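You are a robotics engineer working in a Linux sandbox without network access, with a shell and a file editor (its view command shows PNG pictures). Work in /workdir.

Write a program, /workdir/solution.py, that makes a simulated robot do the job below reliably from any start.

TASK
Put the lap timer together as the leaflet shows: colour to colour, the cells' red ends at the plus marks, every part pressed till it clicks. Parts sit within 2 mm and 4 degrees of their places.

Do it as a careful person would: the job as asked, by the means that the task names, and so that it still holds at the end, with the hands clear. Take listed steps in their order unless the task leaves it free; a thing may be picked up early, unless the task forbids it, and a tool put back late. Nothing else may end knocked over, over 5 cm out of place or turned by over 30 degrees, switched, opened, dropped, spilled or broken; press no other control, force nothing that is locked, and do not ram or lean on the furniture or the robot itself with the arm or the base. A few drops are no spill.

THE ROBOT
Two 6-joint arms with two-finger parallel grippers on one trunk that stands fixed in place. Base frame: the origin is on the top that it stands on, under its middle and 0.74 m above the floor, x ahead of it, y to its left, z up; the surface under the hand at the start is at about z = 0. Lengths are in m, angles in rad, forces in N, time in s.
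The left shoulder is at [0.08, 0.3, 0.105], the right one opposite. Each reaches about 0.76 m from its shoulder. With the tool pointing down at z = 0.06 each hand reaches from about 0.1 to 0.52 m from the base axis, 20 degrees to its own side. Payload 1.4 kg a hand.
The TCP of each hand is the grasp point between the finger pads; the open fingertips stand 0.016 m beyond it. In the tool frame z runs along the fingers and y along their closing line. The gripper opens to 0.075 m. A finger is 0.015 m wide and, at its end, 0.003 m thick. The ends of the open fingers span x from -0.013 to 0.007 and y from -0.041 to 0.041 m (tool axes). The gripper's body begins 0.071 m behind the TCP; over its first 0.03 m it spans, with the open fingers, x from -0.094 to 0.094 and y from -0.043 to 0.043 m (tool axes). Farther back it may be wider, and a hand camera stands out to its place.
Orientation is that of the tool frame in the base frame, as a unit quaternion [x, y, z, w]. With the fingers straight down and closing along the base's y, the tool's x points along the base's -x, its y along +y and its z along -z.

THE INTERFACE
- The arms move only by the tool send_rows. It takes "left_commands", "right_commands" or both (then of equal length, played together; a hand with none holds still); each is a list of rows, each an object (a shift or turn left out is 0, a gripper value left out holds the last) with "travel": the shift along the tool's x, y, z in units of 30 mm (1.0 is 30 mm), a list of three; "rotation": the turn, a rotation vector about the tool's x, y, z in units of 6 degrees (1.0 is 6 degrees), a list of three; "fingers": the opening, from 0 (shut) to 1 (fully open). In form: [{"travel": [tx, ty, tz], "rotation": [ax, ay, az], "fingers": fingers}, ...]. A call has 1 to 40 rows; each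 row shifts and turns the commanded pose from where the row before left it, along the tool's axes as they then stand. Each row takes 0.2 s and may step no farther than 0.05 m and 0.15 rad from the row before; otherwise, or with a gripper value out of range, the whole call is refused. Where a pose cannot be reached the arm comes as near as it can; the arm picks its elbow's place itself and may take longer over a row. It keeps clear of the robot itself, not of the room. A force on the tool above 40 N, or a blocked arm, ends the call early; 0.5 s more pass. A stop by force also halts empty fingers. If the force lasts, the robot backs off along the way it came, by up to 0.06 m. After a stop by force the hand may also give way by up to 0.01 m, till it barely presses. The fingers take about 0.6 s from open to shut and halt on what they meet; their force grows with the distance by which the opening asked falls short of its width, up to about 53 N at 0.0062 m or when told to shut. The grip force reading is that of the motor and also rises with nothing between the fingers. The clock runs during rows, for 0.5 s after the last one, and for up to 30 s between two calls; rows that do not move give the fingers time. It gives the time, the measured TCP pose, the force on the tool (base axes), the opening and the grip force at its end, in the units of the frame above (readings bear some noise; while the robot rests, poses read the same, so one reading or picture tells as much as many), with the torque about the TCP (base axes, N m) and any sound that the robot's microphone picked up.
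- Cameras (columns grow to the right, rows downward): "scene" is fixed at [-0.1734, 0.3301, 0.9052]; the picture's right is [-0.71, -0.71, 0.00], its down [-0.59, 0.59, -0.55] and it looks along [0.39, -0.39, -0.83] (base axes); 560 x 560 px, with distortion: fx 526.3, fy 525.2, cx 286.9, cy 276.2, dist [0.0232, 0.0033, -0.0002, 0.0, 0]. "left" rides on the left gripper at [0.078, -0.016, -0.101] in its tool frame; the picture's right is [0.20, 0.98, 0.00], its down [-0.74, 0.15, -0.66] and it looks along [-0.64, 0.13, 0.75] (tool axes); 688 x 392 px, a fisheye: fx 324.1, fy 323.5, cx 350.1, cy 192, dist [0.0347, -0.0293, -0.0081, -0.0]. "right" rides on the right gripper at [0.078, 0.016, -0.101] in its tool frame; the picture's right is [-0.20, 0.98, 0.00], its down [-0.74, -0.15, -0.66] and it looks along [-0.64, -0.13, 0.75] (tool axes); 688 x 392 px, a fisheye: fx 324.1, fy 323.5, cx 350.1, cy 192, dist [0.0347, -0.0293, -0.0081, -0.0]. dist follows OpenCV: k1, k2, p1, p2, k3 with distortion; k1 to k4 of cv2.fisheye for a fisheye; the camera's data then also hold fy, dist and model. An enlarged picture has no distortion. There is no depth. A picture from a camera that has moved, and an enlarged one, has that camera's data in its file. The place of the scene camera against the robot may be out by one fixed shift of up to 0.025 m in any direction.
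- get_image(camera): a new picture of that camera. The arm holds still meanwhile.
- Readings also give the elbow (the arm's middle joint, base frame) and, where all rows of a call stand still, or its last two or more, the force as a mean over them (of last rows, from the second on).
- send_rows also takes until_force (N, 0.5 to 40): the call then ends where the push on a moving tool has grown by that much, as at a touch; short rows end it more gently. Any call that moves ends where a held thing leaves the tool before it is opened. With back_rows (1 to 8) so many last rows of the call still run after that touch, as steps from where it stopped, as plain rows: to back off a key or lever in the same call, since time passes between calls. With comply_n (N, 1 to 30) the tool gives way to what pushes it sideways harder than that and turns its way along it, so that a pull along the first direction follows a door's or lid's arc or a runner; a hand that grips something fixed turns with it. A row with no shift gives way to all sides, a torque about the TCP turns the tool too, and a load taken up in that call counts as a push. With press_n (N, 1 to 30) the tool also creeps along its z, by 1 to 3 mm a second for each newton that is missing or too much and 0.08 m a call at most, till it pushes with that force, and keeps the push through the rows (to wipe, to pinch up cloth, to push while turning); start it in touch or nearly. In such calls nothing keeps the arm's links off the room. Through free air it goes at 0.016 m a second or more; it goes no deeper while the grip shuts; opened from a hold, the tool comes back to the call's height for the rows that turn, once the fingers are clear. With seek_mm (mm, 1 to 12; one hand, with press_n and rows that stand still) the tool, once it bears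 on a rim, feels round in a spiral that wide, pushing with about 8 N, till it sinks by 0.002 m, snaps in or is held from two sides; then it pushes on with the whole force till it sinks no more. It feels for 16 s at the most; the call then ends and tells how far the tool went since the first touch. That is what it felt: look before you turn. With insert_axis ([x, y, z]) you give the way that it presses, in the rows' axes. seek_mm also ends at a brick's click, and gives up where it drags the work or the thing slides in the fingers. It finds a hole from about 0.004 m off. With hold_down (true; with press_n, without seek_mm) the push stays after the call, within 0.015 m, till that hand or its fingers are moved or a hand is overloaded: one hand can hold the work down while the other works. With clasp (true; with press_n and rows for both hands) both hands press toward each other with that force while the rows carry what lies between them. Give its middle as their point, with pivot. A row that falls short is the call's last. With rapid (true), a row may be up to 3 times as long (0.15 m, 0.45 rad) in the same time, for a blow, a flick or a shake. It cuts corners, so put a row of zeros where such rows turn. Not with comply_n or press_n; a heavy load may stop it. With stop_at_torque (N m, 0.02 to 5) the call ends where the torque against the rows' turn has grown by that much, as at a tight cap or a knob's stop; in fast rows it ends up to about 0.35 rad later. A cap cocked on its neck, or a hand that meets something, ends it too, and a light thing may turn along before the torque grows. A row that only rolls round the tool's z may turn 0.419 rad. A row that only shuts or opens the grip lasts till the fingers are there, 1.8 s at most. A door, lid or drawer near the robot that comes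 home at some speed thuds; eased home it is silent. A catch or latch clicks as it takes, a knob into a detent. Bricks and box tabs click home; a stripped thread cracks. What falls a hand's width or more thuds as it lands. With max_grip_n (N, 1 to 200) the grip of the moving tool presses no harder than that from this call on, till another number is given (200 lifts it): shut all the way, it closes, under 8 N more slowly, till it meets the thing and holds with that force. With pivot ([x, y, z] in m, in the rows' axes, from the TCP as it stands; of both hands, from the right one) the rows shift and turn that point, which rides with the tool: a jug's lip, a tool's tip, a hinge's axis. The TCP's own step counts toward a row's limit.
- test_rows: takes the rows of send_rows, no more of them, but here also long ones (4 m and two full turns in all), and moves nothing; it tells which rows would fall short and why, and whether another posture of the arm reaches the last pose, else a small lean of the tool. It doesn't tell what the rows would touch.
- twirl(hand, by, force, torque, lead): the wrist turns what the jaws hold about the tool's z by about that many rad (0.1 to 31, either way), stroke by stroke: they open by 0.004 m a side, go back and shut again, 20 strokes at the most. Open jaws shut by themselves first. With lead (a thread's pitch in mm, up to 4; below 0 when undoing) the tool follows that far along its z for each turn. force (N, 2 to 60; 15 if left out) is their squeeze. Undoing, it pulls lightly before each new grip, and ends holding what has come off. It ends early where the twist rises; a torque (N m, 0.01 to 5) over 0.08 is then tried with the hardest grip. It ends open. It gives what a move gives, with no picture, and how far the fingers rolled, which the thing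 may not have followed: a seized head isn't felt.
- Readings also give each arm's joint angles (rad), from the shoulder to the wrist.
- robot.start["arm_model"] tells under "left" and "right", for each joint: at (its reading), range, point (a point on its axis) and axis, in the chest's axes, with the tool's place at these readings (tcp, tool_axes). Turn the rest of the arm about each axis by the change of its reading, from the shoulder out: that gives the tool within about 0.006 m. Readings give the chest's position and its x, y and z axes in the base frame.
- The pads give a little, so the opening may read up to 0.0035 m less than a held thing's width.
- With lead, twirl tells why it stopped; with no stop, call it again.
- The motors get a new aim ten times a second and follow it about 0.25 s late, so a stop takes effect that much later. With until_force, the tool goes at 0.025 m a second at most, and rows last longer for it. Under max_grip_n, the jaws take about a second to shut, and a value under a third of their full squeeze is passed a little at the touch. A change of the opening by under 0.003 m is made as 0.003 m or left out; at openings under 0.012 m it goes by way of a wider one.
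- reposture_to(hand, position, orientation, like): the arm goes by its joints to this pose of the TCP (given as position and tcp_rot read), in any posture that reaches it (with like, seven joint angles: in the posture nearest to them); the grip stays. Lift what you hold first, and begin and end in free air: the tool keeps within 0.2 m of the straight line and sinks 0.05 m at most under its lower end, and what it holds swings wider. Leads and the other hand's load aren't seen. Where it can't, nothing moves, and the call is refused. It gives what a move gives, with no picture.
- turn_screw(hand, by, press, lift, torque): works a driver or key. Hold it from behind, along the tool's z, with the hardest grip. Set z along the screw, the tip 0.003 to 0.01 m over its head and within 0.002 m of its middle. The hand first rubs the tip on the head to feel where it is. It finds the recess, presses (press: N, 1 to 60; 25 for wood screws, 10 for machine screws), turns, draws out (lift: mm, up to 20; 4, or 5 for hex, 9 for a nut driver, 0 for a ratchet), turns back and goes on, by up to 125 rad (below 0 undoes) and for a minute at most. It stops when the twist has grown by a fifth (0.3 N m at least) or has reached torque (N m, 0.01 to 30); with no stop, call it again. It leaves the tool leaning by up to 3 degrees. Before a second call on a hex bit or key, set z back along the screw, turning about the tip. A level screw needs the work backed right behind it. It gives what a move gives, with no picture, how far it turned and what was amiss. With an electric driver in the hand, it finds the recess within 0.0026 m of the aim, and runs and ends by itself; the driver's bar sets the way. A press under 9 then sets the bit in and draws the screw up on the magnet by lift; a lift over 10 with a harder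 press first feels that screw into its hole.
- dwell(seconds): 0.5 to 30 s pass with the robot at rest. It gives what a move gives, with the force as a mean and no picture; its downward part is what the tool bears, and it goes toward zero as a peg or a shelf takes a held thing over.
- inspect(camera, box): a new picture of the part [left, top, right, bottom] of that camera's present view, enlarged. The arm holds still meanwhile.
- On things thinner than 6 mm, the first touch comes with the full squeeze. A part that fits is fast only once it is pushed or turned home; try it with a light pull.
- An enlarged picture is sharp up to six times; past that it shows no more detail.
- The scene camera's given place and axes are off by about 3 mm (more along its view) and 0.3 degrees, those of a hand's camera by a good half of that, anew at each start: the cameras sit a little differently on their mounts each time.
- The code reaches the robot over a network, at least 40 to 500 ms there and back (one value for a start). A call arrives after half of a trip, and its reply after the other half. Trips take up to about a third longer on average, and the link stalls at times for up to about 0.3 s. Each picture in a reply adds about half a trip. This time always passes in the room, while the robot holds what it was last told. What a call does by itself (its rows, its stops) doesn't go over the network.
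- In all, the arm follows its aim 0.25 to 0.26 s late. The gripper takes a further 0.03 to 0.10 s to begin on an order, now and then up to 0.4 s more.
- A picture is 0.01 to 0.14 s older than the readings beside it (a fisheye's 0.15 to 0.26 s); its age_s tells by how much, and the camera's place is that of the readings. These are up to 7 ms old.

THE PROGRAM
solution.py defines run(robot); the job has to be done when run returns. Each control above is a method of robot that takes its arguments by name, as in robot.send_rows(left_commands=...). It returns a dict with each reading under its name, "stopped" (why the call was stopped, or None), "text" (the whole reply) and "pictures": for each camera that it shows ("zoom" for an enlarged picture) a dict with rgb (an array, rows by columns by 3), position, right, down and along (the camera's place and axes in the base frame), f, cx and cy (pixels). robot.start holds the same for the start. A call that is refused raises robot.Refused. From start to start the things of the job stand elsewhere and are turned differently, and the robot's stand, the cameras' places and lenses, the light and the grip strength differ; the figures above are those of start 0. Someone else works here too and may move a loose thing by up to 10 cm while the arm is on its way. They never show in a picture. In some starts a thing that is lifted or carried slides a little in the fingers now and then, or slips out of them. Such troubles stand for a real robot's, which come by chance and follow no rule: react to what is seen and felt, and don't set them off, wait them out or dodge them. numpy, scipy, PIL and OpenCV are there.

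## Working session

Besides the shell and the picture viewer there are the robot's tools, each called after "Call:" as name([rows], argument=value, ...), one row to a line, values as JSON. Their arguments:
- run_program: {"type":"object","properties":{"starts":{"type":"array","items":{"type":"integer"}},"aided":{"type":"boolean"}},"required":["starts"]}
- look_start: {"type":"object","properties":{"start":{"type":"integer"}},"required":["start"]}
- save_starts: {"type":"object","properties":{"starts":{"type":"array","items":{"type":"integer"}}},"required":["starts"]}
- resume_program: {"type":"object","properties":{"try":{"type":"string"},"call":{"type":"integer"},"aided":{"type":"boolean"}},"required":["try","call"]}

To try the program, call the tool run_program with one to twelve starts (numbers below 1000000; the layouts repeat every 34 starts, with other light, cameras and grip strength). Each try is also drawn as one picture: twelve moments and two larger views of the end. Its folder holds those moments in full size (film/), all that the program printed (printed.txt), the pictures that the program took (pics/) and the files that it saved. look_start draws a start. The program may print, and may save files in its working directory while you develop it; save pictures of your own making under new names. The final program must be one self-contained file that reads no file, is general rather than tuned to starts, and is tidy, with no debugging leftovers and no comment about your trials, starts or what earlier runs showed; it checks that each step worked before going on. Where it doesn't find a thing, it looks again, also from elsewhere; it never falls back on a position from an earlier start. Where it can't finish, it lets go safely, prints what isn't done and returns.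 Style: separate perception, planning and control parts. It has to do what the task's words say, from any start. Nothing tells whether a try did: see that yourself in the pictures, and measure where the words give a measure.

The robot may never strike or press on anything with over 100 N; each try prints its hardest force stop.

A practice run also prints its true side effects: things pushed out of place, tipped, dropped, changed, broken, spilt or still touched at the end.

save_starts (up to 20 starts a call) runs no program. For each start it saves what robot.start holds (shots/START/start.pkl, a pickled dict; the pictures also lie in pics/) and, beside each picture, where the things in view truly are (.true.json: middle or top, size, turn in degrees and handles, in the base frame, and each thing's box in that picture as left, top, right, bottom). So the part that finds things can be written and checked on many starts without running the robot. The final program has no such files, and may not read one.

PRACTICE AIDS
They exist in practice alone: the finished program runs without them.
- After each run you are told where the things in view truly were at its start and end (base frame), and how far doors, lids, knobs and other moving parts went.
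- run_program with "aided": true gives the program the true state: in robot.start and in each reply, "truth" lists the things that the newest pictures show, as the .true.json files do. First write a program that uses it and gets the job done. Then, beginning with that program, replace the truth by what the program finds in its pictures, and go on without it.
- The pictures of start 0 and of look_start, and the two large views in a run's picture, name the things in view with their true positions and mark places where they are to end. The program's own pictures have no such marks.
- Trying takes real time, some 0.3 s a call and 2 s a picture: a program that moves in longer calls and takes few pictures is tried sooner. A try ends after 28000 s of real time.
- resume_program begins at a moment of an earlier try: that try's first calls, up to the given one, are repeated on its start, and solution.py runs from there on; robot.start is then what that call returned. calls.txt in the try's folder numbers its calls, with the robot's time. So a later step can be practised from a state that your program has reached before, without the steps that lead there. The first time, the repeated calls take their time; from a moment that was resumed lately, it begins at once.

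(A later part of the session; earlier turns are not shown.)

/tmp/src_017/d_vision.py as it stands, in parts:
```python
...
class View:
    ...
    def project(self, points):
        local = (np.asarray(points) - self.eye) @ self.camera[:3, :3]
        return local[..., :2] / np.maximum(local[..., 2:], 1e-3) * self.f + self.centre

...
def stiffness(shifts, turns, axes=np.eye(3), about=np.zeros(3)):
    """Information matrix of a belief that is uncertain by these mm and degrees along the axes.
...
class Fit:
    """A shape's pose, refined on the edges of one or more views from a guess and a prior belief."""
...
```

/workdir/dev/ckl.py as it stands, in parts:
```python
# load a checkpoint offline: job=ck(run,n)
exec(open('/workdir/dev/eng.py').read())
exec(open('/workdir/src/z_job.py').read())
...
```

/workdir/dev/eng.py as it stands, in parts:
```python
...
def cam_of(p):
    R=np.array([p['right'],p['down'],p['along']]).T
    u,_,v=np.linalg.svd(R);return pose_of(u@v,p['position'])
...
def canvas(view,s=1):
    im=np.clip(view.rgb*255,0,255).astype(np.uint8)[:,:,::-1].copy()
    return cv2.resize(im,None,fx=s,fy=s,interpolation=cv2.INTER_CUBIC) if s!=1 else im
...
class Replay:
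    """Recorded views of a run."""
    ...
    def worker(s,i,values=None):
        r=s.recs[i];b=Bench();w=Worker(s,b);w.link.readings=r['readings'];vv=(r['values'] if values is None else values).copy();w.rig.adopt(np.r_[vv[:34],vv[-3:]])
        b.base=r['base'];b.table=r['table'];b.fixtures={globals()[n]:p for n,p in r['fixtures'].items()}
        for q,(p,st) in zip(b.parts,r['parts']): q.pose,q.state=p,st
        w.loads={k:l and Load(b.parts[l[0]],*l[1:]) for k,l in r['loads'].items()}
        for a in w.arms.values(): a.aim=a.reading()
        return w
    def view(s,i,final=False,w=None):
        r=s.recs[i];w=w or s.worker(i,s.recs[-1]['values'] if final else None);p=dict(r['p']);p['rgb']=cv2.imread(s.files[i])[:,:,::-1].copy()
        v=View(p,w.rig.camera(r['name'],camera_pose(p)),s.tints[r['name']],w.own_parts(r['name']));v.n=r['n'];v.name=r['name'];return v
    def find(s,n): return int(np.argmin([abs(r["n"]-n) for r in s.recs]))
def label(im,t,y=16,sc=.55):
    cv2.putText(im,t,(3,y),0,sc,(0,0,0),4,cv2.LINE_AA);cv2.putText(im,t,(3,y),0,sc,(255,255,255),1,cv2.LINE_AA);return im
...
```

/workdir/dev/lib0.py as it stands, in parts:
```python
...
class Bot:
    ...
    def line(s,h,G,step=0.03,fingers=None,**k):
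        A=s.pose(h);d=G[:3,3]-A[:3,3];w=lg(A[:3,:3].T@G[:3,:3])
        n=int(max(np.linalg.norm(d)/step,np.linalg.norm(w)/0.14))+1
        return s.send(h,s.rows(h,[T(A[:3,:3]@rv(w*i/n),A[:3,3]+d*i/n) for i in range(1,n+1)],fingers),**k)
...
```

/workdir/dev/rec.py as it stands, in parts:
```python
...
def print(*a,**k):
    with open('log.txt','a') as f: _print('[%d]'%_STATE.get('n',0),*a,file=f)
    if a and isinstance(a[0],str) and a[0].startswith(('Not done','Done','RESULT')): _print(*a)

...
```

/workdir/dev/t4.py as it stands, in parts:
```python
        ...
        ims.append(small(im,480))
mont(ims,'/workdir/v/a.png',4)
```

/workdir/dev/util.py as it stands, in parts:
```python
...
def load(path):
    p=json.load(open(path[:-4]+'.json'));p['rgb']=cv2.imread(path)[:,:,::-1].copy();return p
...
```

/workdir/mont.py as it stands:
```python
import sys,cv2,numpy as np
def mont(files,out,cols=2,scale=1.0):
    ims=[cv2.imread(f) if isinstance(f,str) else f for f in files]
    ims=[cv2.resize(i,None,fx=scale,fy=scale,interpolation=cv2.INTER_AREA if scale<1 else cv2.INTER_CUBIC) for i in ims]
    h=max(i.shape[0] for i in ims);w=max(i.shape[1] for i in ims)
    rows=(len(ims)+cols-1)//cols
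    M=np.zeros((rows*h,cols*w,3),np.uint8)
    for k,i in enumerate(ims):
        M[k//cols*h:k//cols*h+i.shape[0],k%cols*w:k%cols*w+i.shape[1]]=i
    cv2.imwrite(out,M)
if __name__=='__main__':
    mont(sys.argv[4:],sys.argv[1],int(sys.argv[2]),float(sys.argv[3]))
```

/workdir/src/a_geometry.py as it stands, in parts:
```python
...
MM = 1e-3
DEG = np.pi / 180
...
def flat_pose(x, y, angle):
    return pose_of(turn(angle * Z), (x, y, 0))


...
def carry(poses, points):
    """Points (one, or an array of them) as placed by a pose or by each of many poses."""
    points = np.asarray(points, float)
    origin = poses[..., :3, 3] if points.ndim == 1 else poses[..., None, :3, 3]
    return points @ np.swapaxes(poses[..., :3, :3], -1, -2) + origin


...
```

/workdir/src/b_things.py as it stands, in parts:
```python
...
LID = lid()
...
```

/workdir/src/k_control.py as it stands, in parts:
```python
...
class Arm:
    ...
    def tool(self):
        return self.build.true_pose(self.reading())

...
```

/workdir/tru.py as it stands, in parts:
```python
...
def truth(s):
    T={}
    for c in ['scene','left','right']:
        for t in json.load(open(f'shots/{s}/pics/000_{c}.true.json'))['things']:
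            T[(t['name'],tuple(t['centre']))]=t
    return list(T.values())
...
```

```bash
cd /workdir && cat src/d_vision.py | sed -n 140,300p; cat src/e_finding.py
```

```text
        self.colours, self.crease, self.owner = colours.T, crease, owner
        self.keep(distinct & ~covered, "colours", "crease", "owner")

    def keep(self, chosen, *more):
        for name in ("points", "tangents", *more):
            setattr(self, name, getattr(self, name)[chosen])

    def place(self, pose):
        pixels = self.view.project(carry(pose, self.points))
        ahead = unit(self.view.project(carry(pose, self.points + 0.1 * MM * self.tangents)) - pixels)
        return pixels, ahead[:, ::-1] * (1, -1)

    def response(self, pixels, normals, offsets, stride):
        """How much the picture looks like the expected edge at these offsets along the normals."""
        image = self.view.blurred(0.8 * stride)
        spots = pixels[:, None] + offsets[None, :, None] * normals[:, None]
        sideways = 1.5 * stride * normals[:, None, ::-1] * (1, -1)
        profile = sum(cv2.remap(image, (spots + k * sideways).astype(np.float32), None, cv2.INTER_LINEAR,
                                borderMode=cv2.BORDER_REPLICATE) for k in (-1, 0, 1)) / 3
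        hsv = cv2.cvtColor(profile, cv2.COLOR_RGB2HSV)
        tone = np.sqrt(profile + 0.02)
        slope = tone[:, 4:-2] - tone[:, 2:-4]
        slope = np.linalg.norm(slope - 0.6 * slope.mean(2, keepdims=True), axis=2)
        first, second = (likeness(hsv, self.colours[:, k, None]) for k in (0, 1))
        agree = (0.05 + first[:, :-6]) * (0.05 + second[:, 6:])
        change = np.maximum(first[:, :-6] - first[:, 6:], second[:, 6:] - second[:, :-6])
        vague = self.crease | (COLOUR_TABLE[self.colours, 5] - COLOUR_TABLE[self.colours, 4] > 2.9).all(1)
        gate = agree * np.where(vague[:, None], 0.7, 0.25 + 0.75 * np.clip(change, 0, 1))
        return slope, gate

    def match(self, pose, reach):
        """For each edge point: the pixel of the best edge within reach, its normal and a weight."""
        pixels, normals = self.place(pose)
        stride = 1 if reach <= 10 else 2 if reach <= 24 else 4
        half = int(np.ceil(reach / stride)) + 1
        offsets = np.arange(-half - 3, half + 4) * float(stride)
        slope, gate = self.response(pixels, normals, offsets, stride)
        offsets = offsets[3:-3]
        peak = np.zeros(slope.shape, bool)
        peak[:, 1:-1] = (slope[:, 1:-1] >= slope[:, :-2]) & (slope[:, 1:-1] > slope[:, 2:])
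        merit = np.where(peak, gate * slope / (slope + 0.03), 0)
        best = np.clip(np.argmax(merit * np.exp(-0.7 * (offsets / reach) ** 2), axis=1), 1, len(offsets) - 2)
        rows = np.arange(len(best))
        before, at, after = (slope[rows, best + k] for k in (-1, 0, 1))
        fine = np.clip(0.5 * (before - after) / np.minimum(before - 2 * at + after, -1e-6), -0.5, 0.5)
        found = pixels + (offsets[best] + fine * stride)[:, None] * normals
        return found, normals, np.clip(merit[rows, best] / 0.4, 0, 1) ** 2

    def equations(self, pose, found, normals):
        """Misfits in pixels, and how they change with a twist of the pose."""
        view = self.view
        arms = self.points @ pose[:3, :3].T
        local = (arms + pose[:3, 3] - view.eye) @ view.camera[:3, :3]
        flat = local[:, :2] / local[:, 2:]
        gradient = np.column_stack([normals, -np.sum(normals * flat, 1)]) * (view.f / local[:, 2:])
        gradient = gradient @ view.camera[:3, :3].T
        misfit = np.sum(normals * (found - flat * view.f - view.centre), 1)
        return misfit, np.hstack([gradient, np.cross(arms, gradient)])


def stiffness(shifts, turns, axes=np.eye(3), about=np.zeros(3)):
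    """Information matrix of a belief that is uncertain by these mm and degrees along the axes.

    The shifts hold for the point that lies `about` from the origin of the pose."""
    to_point = np.eye(6)
    to_point[:3, 3:] = np.cross(np.eye(3), about).T
    spread = np.r_[np.broadcast_to(shifts, 3) * MM, np.broadcast_to(turns, 3) * DEG]
    root = (np.kron(np.eye(2), axes.T) / spread[:, None]) @ to_point
    return root.T @ root


class Fit:
    """A shape's pose, refined on the edges of one or more views from a guess and a prior belief."""

    def __init__(self, views, shape, guess, belief, reach=12, prior=None, others=(), count=260):
        prior = guess if prior is None else prior
        self.pose, self.quality, self.count, self.extent = guess, 0.0, 0, 0.0
        self.information, self.outlines = np.zeros((6, 6)), []
        reaches = [reach]
        while reaches[-1] > 3.1:
            reaches.append(max(3.0, reaches[-1] * 0.6))
        for stage, reach in enumerate(reaches + [3.0]):
            if stage % 2 == 0:
                self.outlines = [o for o in (Outline(v, shape, self.pose, others, count) for v in views)
                                 if len(o.points) > 5]
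            if not self.outlines:
                return
            matches = [o.match(self.pose, reach) for o in self.outlines]
            trust = np.concatenate([m[2] * np.where(o.crease, 0.4, 1) for o, m in zip(self.outlines, matches)])
            for _ in range(3):
                parts = [o.equations(self.pose, *m[:2]) for o, m in zip(self.outlines, matches)]
                misfit, jacobian = (np.concatenate(column) for column in zip(*parts))
                noise = max(1.0, reach / 3)
                weight = trust / (1 + (misfit / noise) ** 2) ** 2 / (2.5 * noise) ** 2
                self.information = jacobian.T @ (weight[:, None] * jacobian)
                pull = jacobian.T @ (weight * misfit) - belief @ difference(self.pose, prior)
                self.pose = nudged(self.pose, np.linalg.solve(self.information + belief, pull))
        self.misfit, self.trust = misfit, trust
        rim = ~np.concatenate([o.crease for o in self.outlines])
        self.count = int(rim.sum())
        self.extent = sum(o.spacing * np.sum(~o.crease) for o in self.outlines)
        self.quality = float(np.sum((np.sqrt(trust) / (1 + (misfit / 2) ** 4))[rim]) / max(self.count, 1))
        self.covariance = np.linalg.inv(self.information + belief)


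VIVID = ("red", "orange", "yellow", "green", "blue", "purple")


def slide_onto(view, shape, pose, reach, others=(), choices=2):
    """Poses, shifted across the line of sight by up to `reach` pixels, at which the colours agree best."""
    outline = Outline(view, shape, pose, others, count=400)
    if len(outline.points) < 10:
        return [pose]
    pixels, normals = outline.place(pose)
    cell, span = 4, int(reach / 4) + 1
    score = np.zeros((2 * span + 1, 2 * span + 1), np.float32)
    for colour in VIVID:
        side = (SHADED[outline.colours] == SHADED[COLOUR_INDEX[colour]]) @ np.array([-1, 1])
        if np.count_nonzero(side) < 3:
            continue
        mask = cv2.GaussianBlur(cv2.resize(view.mask(colour), None, fx=1 / cell, fy=1 / cell,
                                           interpolation=cv2.INTER_AREA), (0, 0), 1.2)
        template = np.zeros(mask.shape, np.float32)
        for sign, distance in ((1, 3), (-1, -9)):
            spots = ((pixels + side[:, None] * distance * normals)[side != 0] / cell).astype(int)
            np.add.at(template, tuple(np.clip(spots, 0, np.array(mask.shape[::-1]) - 1).T[::-1]), sign)
        score += cv2.matchTemplate(np.pad(mask, span), template, cv2.TM_CCORR)
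    offsets = (np.indices(score.shape)[::-1] - span) * cell
    score *= np.exp(-0.3 * np.sum(offsets ** 2, 0) / reach ** 2)
    middle = carry(pose, outline.points.mean(0))
    poses = []
    for _ in range(choices):
        row, column = np.unravel_index(score.argmax(), score.shape)
        if score[row, column] <= 0:
            break
        poses.append(shift(view.camera[:3, :2] @ offsets[:, row, column] / view.scale(middle)) @ pose)
        score[max(row - 5, 0):row + 6, max(column - 5, 0):column + 6] = 0
    return poses or [pose]


# ======================================================================================
# Perception: finding things in pictures
# ======================================================================================

def blobs(view, colour, hidden, busy=None):
    """Middles (pixels) and areas (square mm) of the patches of one colour, the largest first.

    Where the picture is `busy`, narrow strips of the colour are passed over."""
    mask = ((view.mask(colour) > 0.6) & ~hidden).astype(np.uint8)
    if busy is not None:
        width = int(0.01 * view.scale(view.on_level(view.size / 2, 0.02))) + 1
        closed = cv2.morphologyEx(mask, cv2.MORPH_CLOSE, np.ones((width // 4 + 1,) * 2))
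        mask[busy] = cv2.morphologyEx(closed, cv2.MORPH_OPEN, cv2.getStructuringElement(2, (width, width)))[busy]
    _, _, boxes, middles = cv2.connectedComponentsWithStats(mask)
    spots = view.on_level(middles[1:], 0.015)
    areas = boxes[1:, 4] * ((spots - view.eye) @ view.camera[:3, 2] / view.f / MM) ** 2
    return [(middles[1 + i], areas[i]) for i in np.argsort(-areas) if boxes[1 + i, 4] > 8]


def find_marked(view, shape, others):
    """The base or the lid, known by its row of four coloured marks; a Fit or None."""
    marks = {s.colour: s.points.mean(0) for s in shape.solids if s.colour in SOCKET_X and s.points[0, 1] > 0}
    hidden = view.cover([*others, *view.blockers])
    seen = {colour: np.reshape([view.on_level(pixel, mark[2]) for pixel, area in blobs(view, colour, hidden)
                                if 40 < area < 1600][:12], (-1, 3)) for colour, mark in marks.items()}
    guesses = []
    for a, b in itertools.combinations(marks, 2):
        for p, q in itertools.product(seen[a], seen[b]):
            if abs(length(q - p) / length(marks[b] - marks[a]) - 1) < 0.2:
                pose = flat_pose(0, 0, heading(q - p))
                pose[:3, 3] = (p + q) / 2 - carry(pose, (marks[a] + marks[b]) / 2)
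                misses = [np.linalg.norm(seen[c] - carry(pose, marks[c]), axis=1).min(initial=1) for c in marks]
                guesses.append((np.exp(-(np.array(misses) / 0.012) ** 2).sum(), pose))
    guesses.sort(key=lambda guess: -guess[0])
    tried = []
    for _, pose in guesses:
        if len(tried) < 5 and all(length(difference(pose, other) * [1, 1, 1, 0, 0, 0.1]) > 0.008 for other in tried):
            tried.append(pose)
            fit = Fit([view], shape, pose, stiffness(15, 5), 0.012 * view.scale(pose[:3, 3]), others=others, count=600)
            if fit.quality > 0.6 and fit.count > 120 and agreement(view, shape, fit.pose, others)[0] > 0.6:
                return fit
    return None


def agreement(view, shape, pose, others):
    """How well the picture has a shape's colours where it shows, the area of that (square mm), and its share."""
    pixels = view.project(carry(pose, shape.points))
    low, high = np.clip([pixels.min(0), pixels.max(0)], -view.size, 2 * view.size)
    grid = np.stack(np.meshgrid(*np.linspace(low, high, 44).T), -1).reshape(-1, 2)
    rays = view.rays(grid)
    whole = np.isfinite(view.first_hit([(shape, pose)], rays)[0])
    grid, rays = grid[whole & view.shows(grid)], rays[whole & view.shows(grid)]
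    _, thing, _, colours = view.first_hit([(shape, pose), *others, *view.blockers], rays)
    telling = (thing == 0) & (colours != ANY)
    likes = likeness(view.sample(view.hsv(), grid[telling]), colours[telling])
    area = np.prod((high - low) / 43) / (view.scale(carry(pose, shape.middle)) * MM) ** 2
    return likes.sum() / max(len(likes), 1), area * len(likes), np.sum(thing == 0) / max(whole.sum(), 1)


def find_leaflet(views, others):
    """The leaflet, known by its pale printed sheet with wood before its foot; a pose or None."""
    def on_sheet(xs, heights):
        return [(x, -96.5 + 0.5 * s, 2 + 0.866 * s) for x in xs for s in heights]

    along = np.linspace(-195, 195, 9)
    probes = (on_sheet(along, (15, 70, 140, 210, 270)), on_sheet((-235, 235), (40, 100, 160, 220, 280)),
              [(x, -112, 0) for x in np.linspace(-220, 220, 14)])
    grid = itertools.product(np.arange(0.4, 0.9, 0.012), np.arange(-0.5, 0.5, 0.015), np.arange(-114, -65, 6) * DEG)
    x, y, angle = np.array(list(grid)).T
    poses = spins(2, angle)
    poses[:, 0, 3], poses[:, 1, 3] = x, y
    scores = np.zeros(len(poses))
    for view in views:
        free, wood = ~view.cover([*others, *view.blockers]), view.mask("wood")
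        pale = np.minimum(view.mask("white"), 1 - wood)
        grain = np.abs(view.blurred(0.8) - view.blurred(2.4)).mean(2) * cv2.erode(1 - wood, np.ones((5, 5))) * free
        printed = np.minimum(cv2.GaussianBlur(pale, (0, 0), 2), cv2.GaussianBlur(grain, (0, 0), 8) / 0.01)
        for points, mask in zip(probes, (2 * (printed - 0.5), 0.5 * (0.5 - printed), wood - 0.6)):
            pixels = view.project(carry(poses, np.array(points) * MM))
            scores += view.sample(mask * free, pixels).mean(1)
    fit = Fit(views, LEAFLET, poses[scores.argmax()], stiffness((20, 20, 3), (1, 1, 5)), 20, others=others)
    return fit.pose if scores.max() > 0.5 and fit.quality > 0.25 else None


class RidgeMap:
    """A plan of the table that shows where there are sharp edges in the wood, as a mean over many views."""

    CELL = 2 * MM
    SPOTS = np.stack(np.meshgrid(np.arange(-0.1, 0.7, CELL), np.arange(-0.8, 0.8, CELL), 0.005, indexing="ij"), -1)[:, :, 0]

    def __init__(self):
        self.sums, self.counts = np.zeros((2, *self.SPOTS.shape[:2]), np.float32)

    def add(self, view, things):
        scale = view.scale(view.on_level(view.size / 2, 0)) * MM
        light = np.log(view.rgb.mean(2) + 0.03)
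        fine, coarse = (cv2.GaussianBlur(light, (0, 0), max(width, width * scale / 1.6)) for width in (0.75, 2))
        h, s, v = np.moveaxis(view.hsv(), -1, 0)
        wood = (h > 18) & (h < 48) & (s > 0.2) & (s < 0.72) & (v > 0.12) & ~view.cover(things + view.blockers, 3)
        wood = cv2.erode(wood.astype(np.uint8), np.ones((2 * int(3 * scale) + 1,) * 2))
        pixels = view.project(self.SPOTS)
        seen = view.sample(wood, pixels) * (view.scale(self.SPOTS) > 1 / MM)
        self.sums += seen * view.sample(np.minimum(cv2.dilate(np.abs(fine - coarse), np.ones((3, 3))) / 0.06, 1), pixels)
        self.counts += seen

    def find(self, shape):
        """The pose of a wooden slab with pegs, or None."""
        plan = (self.sums - 0.25 * self.counts) / np.maximum(self.counts, 1)
        half, reach = shape.solids[0].points.max(0)[:2], int(shape.radius / self.CELL) + 8
        spots = (np.indices((2 * reach + 1,) * 2).transpose(1, 2, 0) - reach) * self.CELL
        pegs, padded = np.array([solid.profile[:2] for solid in shape.solids[1:]]), np.pad(plan, reach)
        best, pose = 0.25, None
        for angle in np.arange(0, 180, 2) * DEG:
            local = spots @ turn(angle * Z)[:2, :2]
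            off_rim = np.abs((np.abs(local) - half).max(-1))
            edges = np.exp(-(np.minimum(off_rim, np.linalg.norm(local[:, :, None] - pegs, axis=-1).min(-1)) / 0.002) ** 2)
            plain = np.abs(off_rim - 0.009) < 0.003
            template = (edges / edges.sum() - plain / plain.sum()).astype(np.float32)
            _, score, _, spot = cv2.minMaxLoc(cv2.matchTemplate(padded, template, cv2.TM_CCORR))
            if score > best:
                best, pose = score, flat_pose(*self.SPOTS[spot[::-1]][:2], angle)
        print("   slab", round(best, 2), pose is not None and (pose[:2, 3], heading(pose[:3, 0]) / DEG))
        return pose


def poses_by_colour(view, kind, pixel, hidden, level):
    """Poses in which a part that lies near this pixel would show its colours as they are there, the best first."""
    shape, inner, outer = kind.shape, 21, 42
    cell = shape.radius * view.scale(view.on_level(pixel, level + 0.01)) / 18
    warp = np.column_stack([np.eye(2) * cell, pixel - outer * cell])

    def patch(image):
        return cv2.warpAffine(image, warp, (2 * outer + 1,) * 2, flags=cv2.INTER_LINEAR | cv2.WARP_INVERSE_MAP)

    hsv = cv2.cvtColor(patch(view.blurred(max(1.0, round(cell / 2.5)))), cv2.COLOR_RGB2HSV)
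    free = patch((~hidden).astype(np.float32))
    maps = {colour: (likeness(hsv, colour) - 0.45) * free
            for colour in {GREY, *shape.colours, *SHADED[shape.colours]} - {STEEL, ANY}}
    rays = view.rays(pixel + cell * (np.indices((2 * inner + 1,) * 2)[::-1].reshape(2, -1).T - inner))
    found = []
    for rest in kind.rests:
        for pose in spins(2, evenly(1 if kind.round and abs(rest[2, 2]) > 0.9 else 24)) @ raised(rest, level):
            height = carry(pose, shape.middle)[2]
            pose[:2, 3] += view.on_level(pixel, height)[:2]
            colours = view.first_hit([(shape, pose)], rays)[3].reshape(2 * inner + 1, -1)
            score = sum(cv2.matchTemplate(fitting, (colours == colour).astype(np.float32), cv2.TM_CCORR)
                        for colour, fitting in maps.items() if colour in colours)
            _, best, _, spot = cv2.minMaxLoc(score)
            moved = view.on_level(pixel + cell * (np.array(spot) + inner - outer), height) - view.on_level(pixel, height)
            found.append((best, shift(moved) @ pose))
    return [pose for best, pose in sorted(found, key=lambda entry: -entry[0]) if best > 0]


def support(points, things):
    """The height of the things, or else of the table, under each point."""
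    eye = points.mean(0) + 3 * Z
    rays = unit(points - eye)
    depths = [shape.cast(carry(inverse(pose), eye), rays @ pose[:3, :3])[0] for shape, pose in things]
    return np.maximum(eye[2] + rays[:, 2] * np.min(depths, axis=0, initial=np.inf), 0)


def settled(shape, pose, eye, things):
    """A pose moved along the line of sight till the shape rests on what is under it, if it nearly does."""
    points = carry(pose, np.vstack([shape.points] + [(s.points + s.points[::-1]) / 2 for s in shape.solids]))
    middle = carry(pose, shape.middle)
    points[:, :2] += 3 * MM * unit((middle - points)[:, :2])
    gap = np.min(points[:, 2] - support(points, things))
    return shift(-gap * (middle - eye) / (middle - eye)[2]) @ pose if -7 * MM < gap < 4 * MM else pose


class Sighting:
    """A part fitted to a view, with measures of how well it accounts for what is seen."""

    def __init__(self, view, kind, guess, others, belief=None, reach=0.005):
        middle = guess[:3, :3] @ kind.shape.middle
        if belief is None:
            perched = kind is not LID and support(carry(guess, kind.shape.points), others).max() > MM
            belief = stiffness((12, 12, 8 if perched else 3), (12, 12, 15) if perched else (4, 4, 15), about=middle)
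        scale = view.scale(guess[:3, 3] + middle)
        self.kind, self.view = kind, view
        self.fit = Fit([view], kind.shape, guess, belief, max(5.0, reach * scale), others=others,
                       count=600 if kind is LID else 260)
        self.pose = self.fit.pose
        self.fill, area, self.share = agreement(view, kind.shape, self.pose, others)
        self.merit = (self.fill - 0.45) * area + 6 * (self.fit.quality - 0.45) * self.fit.extent / MM
        self.good = self.fit.quality > 0.58 and self.fill > 0.68 and self.share > 0.4 and self.fit.count > 15


def recognise(view, kinds, pixel, others):
    """Sightings of the ways in which a part of these kinds may lie at a pixel."""
    rays = view.rays([pixel])
    depth, number, _, _ = view.first_hit([(shape, raised(pose, 0.012)) for shape, pose in others], rays)
    level = max(view.eye[2] + rays[0, 2] * depth[0] - 0.012, 0) if np.isfinite(depth[0]) else 0
    hidden = view.cover([thing for i, thing in enumerate(others) if not level or i != number[0]] + view.blockers)
    return [Sighting(view, kind, guess, others) for kind in kinds
            for guess in poses_by_colour(view, kind, pixel, hidden, level)[:8 if level else 5]]


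def best_of(sightings):
    best = max(sightings, key=lambda sighting: sighting.merit, default=None)
    return best if best and best.good else None


def find_parts(view, kinds, others, grounds, wanted):
    """Sightings of parts of these kinds, on the table where `wanted` (a test on points) holds or on those
    of the other things that are `grounds`; and the spots of their colours that remain unexplained."""
    found, others, riddles = [], list(others), []
    margin = 0.004 * view.scale(view.on_level(view.size / 2, 0))
    claimed = view.cover([thing for thing in others if thing[0] not in grounds] + view.blockers, margin)
    busy = view.cover([thing for thing in others if thing[0] in grounds], margin)
    patches = [(area, colour, pixel) for colour in sorted({key for kind in kinds for key in kind.keys})
               for pixel, area in blobs(view, colour, claimed, busy)
               if 50 < area < 2000 and wanted(view.on_level(pixel, 0.012))]
    for _, colour, pixel in sorted(patches, key=lambda patch: (patch[1] not in VIVID, -patch[0]))[:20]:
        if not view.sample(view.cover([(s.kind.shape, s.pose) for s in found], 2), pixel):
            sighting = best_of(recognise(view, [kind for kind in SMALL_KINDS if colour in kind.keys], pixel, others))
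            if sighting and sighting.share > 0.65:
                found.append(sighting)
                others.append((sighting.kind.shape, sighting.pose))
            elif colour in VIVID:
                riddles.append(view.on_level(pixel, 0.012))
    return found, riddles
```

```bash
cd /workdir && cat > dev/l1.py <<'E'
exec(open('/workdir/dev/eng.py').read())
R=Replay('019_start7');ims=[]
for n in (479,497,505):
    i=R.find(n);[R.view(j) for j in range(max(0,i-8),i)];w=R.worker(i);v=R.view(i,w=w)
    lid=[p for p in w.bench.parts if p.kind is LID][0]
    p=lid.pose if lid.state=='loose' else [w.arms[k].tool()@l.in_hand for k,l in w.loads.items() if l][0]
    f=Fit([v],LID.shape,p,stiffness(5,3),12,count=1200);print(f.quality)
    xs,ys=np.meshgrid(np.arange(-110,110,.25),np.arange(70,-70,-.25))
    px=v.project(carry(f.pose,np.stack([xs,ys,0*xs+30],-1).reshape(-1,3)*MM)).reshape(*xs.shape,2).astype(np.float32)
    im=cv2.remap(canvas(v),px[...,0],px[...,1],cv2.INTER_CUBIC)
    for y in (42,0,-28,-40): cv2.line(im,(0,int((70-y)*4)),(60,int((70-y)*4)),(0,0,255))
    for y in (-28,-40): cv2.circle(im,(440,int((70-y)*4)),16,(0,0,255))
    ims.append(im)
cv2.imwrite('/workdir/v/a.png',np.vstack([np.hstack(ims[:2]),np.hstack([ims[2],ims[2]*0])]))
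E
python dev/l1.py; ls runs/00*/pics | grep -c zoom; ls runs | head -30
```

```text
0.962258664794418
0.9614098249766416
0.9562894222754882
498
003_start1
004_start9
005_start1
005_start9
006_start0
006_start1
006_start11
006_start12
006_start2
006_start3
006_start4
006_start9
007_start12
007_start19
007_start2
007_start9
008_start12
008_start15
008_start23
008_start9
009_start15
009_start9
010_start9
011_start12
011_start20
012_start0
012_start11
012_start14
012_start7
013_start0
```

View /workdir/v/a.png

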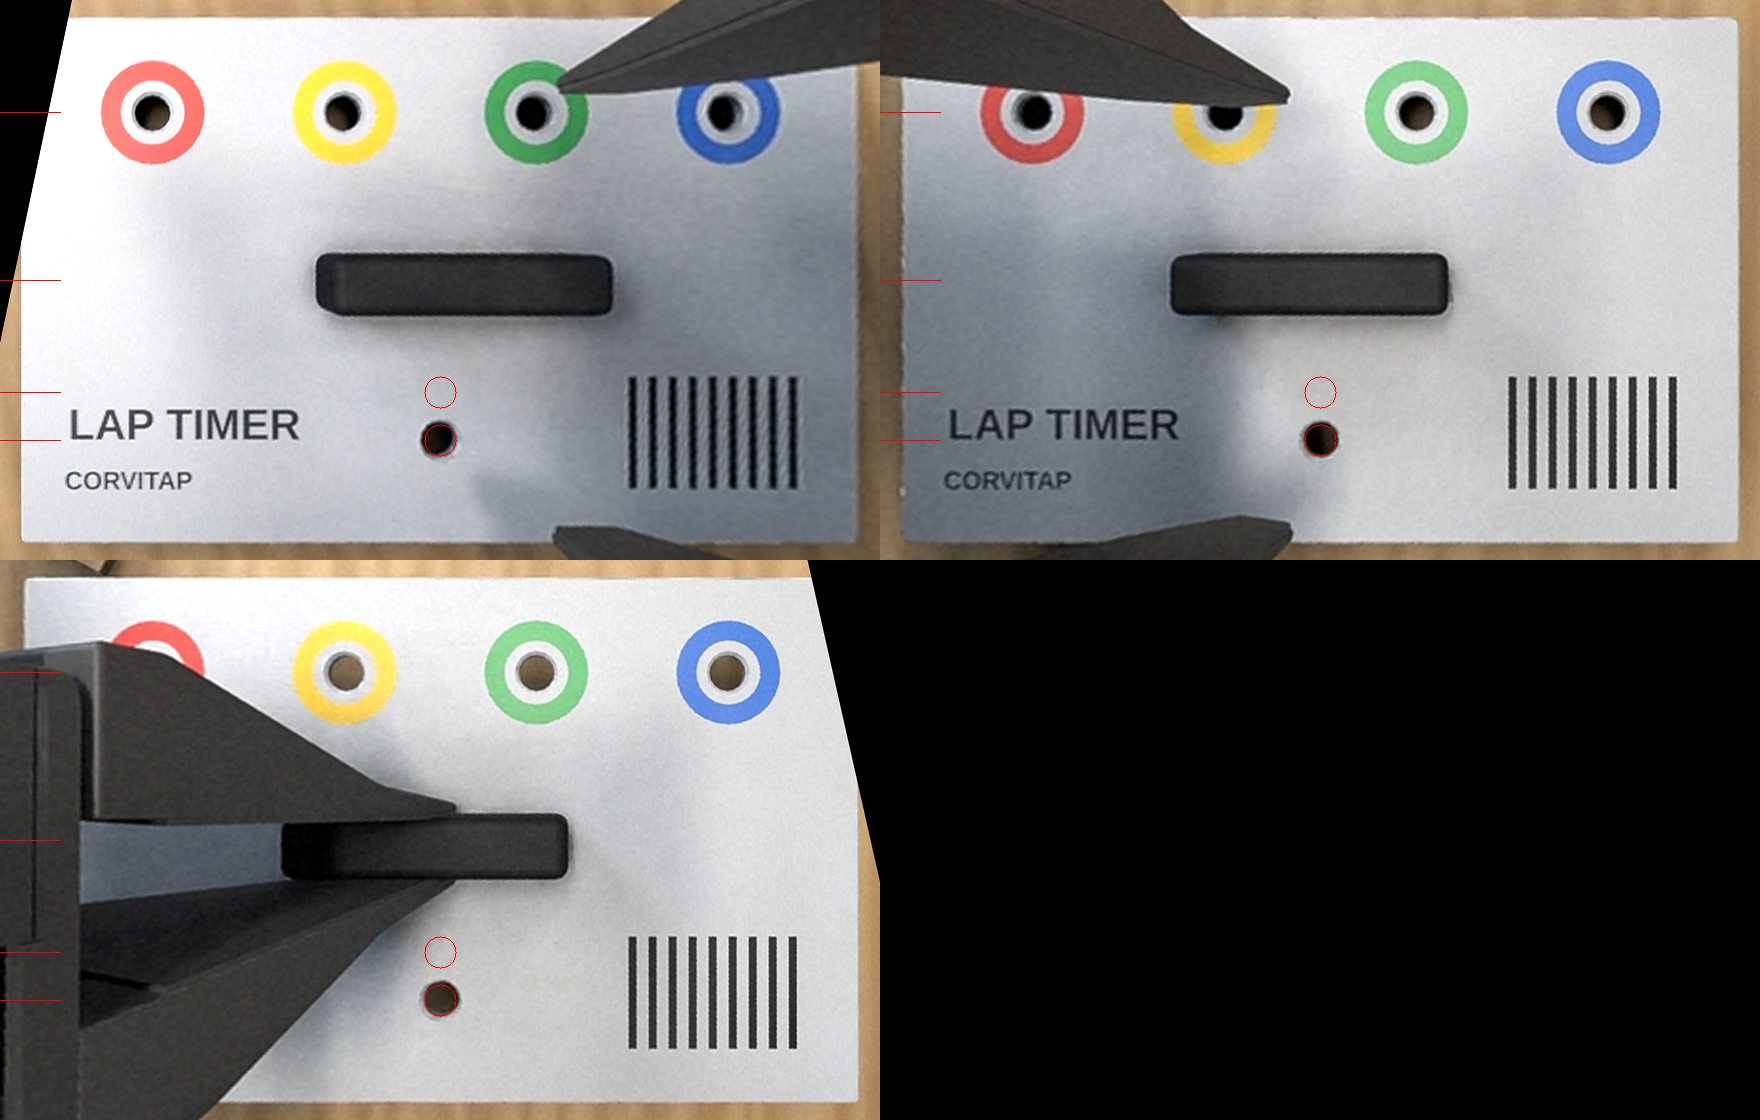

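```bash
cd /workdir && cat tru.py; ls shots | head -3; ls shots/0 shots/0/pics; cat shots/0/pics/*scene.true.json | head -c 1500; for d in runs/*; do echo -n "$d:$(ls $d | grep -c 'views.pkl')$(ls $d | grep -c 'log.pkl') "; done
```

```text
import json,glob,numpy as np
def truth(s):
    T={}
    for c in ['scene','left','right']:
        for t in json.load(open(f'shots/{s}/pics/000_{c}.true.json'))['things']:
            T[(t['name'],tuple(t['centre']))]=t
    return list(T.values())
if __name__=='__main__':
    from collections import defaultdict
    D=defaultdict(list)
    for s in range(40):
        T=truth(s)
        print(s,len(T),json.load(open(f'shots/{s}/pics/000_scene.json'))['position'])
        for t in T: D[t['name']].append((s,t))
    for n in sorted(D):
        print(n)
        for s,t in D[n]: print('  ',s,t['centre'],t['size'],t['yaw'],t['tilt'],t['foot_top_z'],{k:v for k,v in t.items() if k not in('name','centre','size','yaw','tilt','foot_top_z','box')} or '')
0
1
10
shots/0:
pics
start.pkl

shots/0/pics:
000_left.json
000_left.png
000_left.true.json
000_right.json
000_right.png
000_right.true.json
000_scene.json
000_scene.png
000_scene.true.json
{"time_s": 0.0, "things": [{"name": "red receiver", "centre": [0.162, 0.184, 0.011], "size": [0.022, 0.034, 0.042], "yaw": 129.0, "tilt": 90, "foot_top_z": [0.0, 0.022], "box": [206, 382, 227, 407]}, {"name": "yellow receiver", "centre": [0.422, -0.129, 0.011], "size": [0.022, 0.034, 0.042], "yaw": -66.0, "tilt": 90, "foot_top_z": [0.0, 0.022], "box": [236, 213, 254, 232]}, {"name": "green receiver", "centre": [0.554, 0.158, 0.011], "size": [0.022, 0.034, 0.042], "yaw": -6.0, "tilt": 90, "foot_top_z": [0.0, 0.022], "box": [94, 253, 116, 275]}, {"name": "blue receiver", "centre": [0.295, 0.12, 0.011], "size": [0.022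, 0.034, 0.042], "yaw": 123.0, "tilt": 90, "foot_top_z": [0.0, 0.022], "box": [187, 314, 207, 336]}, {"name": "purple cell", "centre": [0.093, -0.426, 0.009], "size": [0.065, 0.018, 0.018], "yaw": -158.0, "tilt": 0, "foot_top_z": [0.0, 0.018], "box": [450, 224, 463, 236]}, {"name": "purple cell", "centre": [0.228, -0.362, 0.013], "size": [0.065, 0.018, 0.018], "yaw": -104.0, "tilt": 5, "foot_top_z": [0.003, 0.023], "box": [367, 201, 394, 219]}, {"name": "processor module", "centre": [0.189, -0.567, 0.014], "size": [0.028, 0.036, 0.04], "yaw": 135.0, "tilt": 90, "foot_top_z": [0.0, 0.028], "box": [438, 161, 457, 178]}, {"name": "grey timer lid", "centre": [0.361, -0.532, 0.024], "size": [0.21, 0.132, 0.048], "yaw": 25.0, "tilt": 0, "foot_top_z": [0.0, 0.048], "box": [333, 112, 398, 171]}, {"name": "red stub aerial", "centre": [0.462, -0.088, 0.008], "size": [0.018, 0runs/003_start1:00 runs/004_start9:00 runs/005_start1:00 runs/005_start9:00 runs/006_start0:00 runs/006_start1:00 runs/006_start11:00 runs/006_start12:00 runs/006_start2:00 runs/006_start3:00 runs/006_start4:00 runs/006_start9:00 runs/007_start12:01 runs/007_start19:01 runs/007_start2:01 runs/007_start9:01 runs/008_start12:01 runs/008_start15:00 runs/008_start23:01 runs/008_start9:01 runs/009_start15:01 runs/009_start9:01 runs/010_start9:00 runs/011_start12:00 runs/011_start20:00 runs/012_start0:10 runs/012_start11:10 runs/012_start14:10 runs/012_start7:10 runs/013_start0:10 runs/013_start11:10 runs/013_start14:10 runs/013_start7:10 runs/014_start11:10 runs/014_start14:10 runs/014_start5:10 runs/014_start7:10 runs/015_start1:10 runs/015_start7:10 runs/016_start1:10 runs/016_start11:10 runs/016_start7:10 runs/016_start9:10 runs/017_start1:10 runs/017_start11:10 runs/017_start7:10 runs/017_start9:10 runs/018_start7:10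 runs/019_start7:10 
```

```bash
cd /workdir && cat > dev/l2.py <<'E'
exec(open('/workdir/dev/eng.py').read())
from tru import truth
def proj(p,P):
    C=cam_of(p);L=(P-C[:3,3])@C[:3,:3];K=np.array([[p['f'],0,p['cx']],[0,p.get('fy',p['f']),p['cy']],[0,0,1.]])
    if p.get('model')=='fisheye': return cv2.fisheye.projectPoints(L[None].astype(float),np.zeros(3),np.zeros(3),K,np.array(p['dist'],float))[0][0]
    return cv2.projectPoints(L,np.zeros(3),np.zeros(3),K,np.array(p['dist'],float))[0][:,0]
for name,h,out in (('grey timer lid',30,'a'),('timer base',18,'b')):
  ims=[]
  for s in range(34):
    st=pickle.load(open(f'shots/{s}/start.pkl','rb'));t=[t for t in truth(s) if t['name']==name]
    if not t: ims.append(np.zeros((200,280,3),np.uint8));continue
    t=t[0];pose=flat_pose(*t['centre'][:2],t['yaw']*DEG)
    xs,ys=np.meshgrid(np.arange(-140,140,1.),np.arange(100,-100,-1.))
    P=carry(pose,np.stack([xs,ys,0*xs+h],-1).reshape(-1,3)*MM)
    p=st['pictures']['scene'];px=proj(p,P).reshape(*xs.shape,2).astype(np.float32)
    ims.append(label(cv2.remap(p['rgb'][:,:,::-1].copy(),px[...,0],px[...,1],cv2.INTER_CUBIC),str(s)))
  ims+=[ims[0]*0]*2
  cv2.imwrite(f'v/{out}.png',np.vstack([np.hstack(ims[k:k+6]) for k in range(0,36,6)]))
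E
python dev/l2.py
```

```text
(no output)
```

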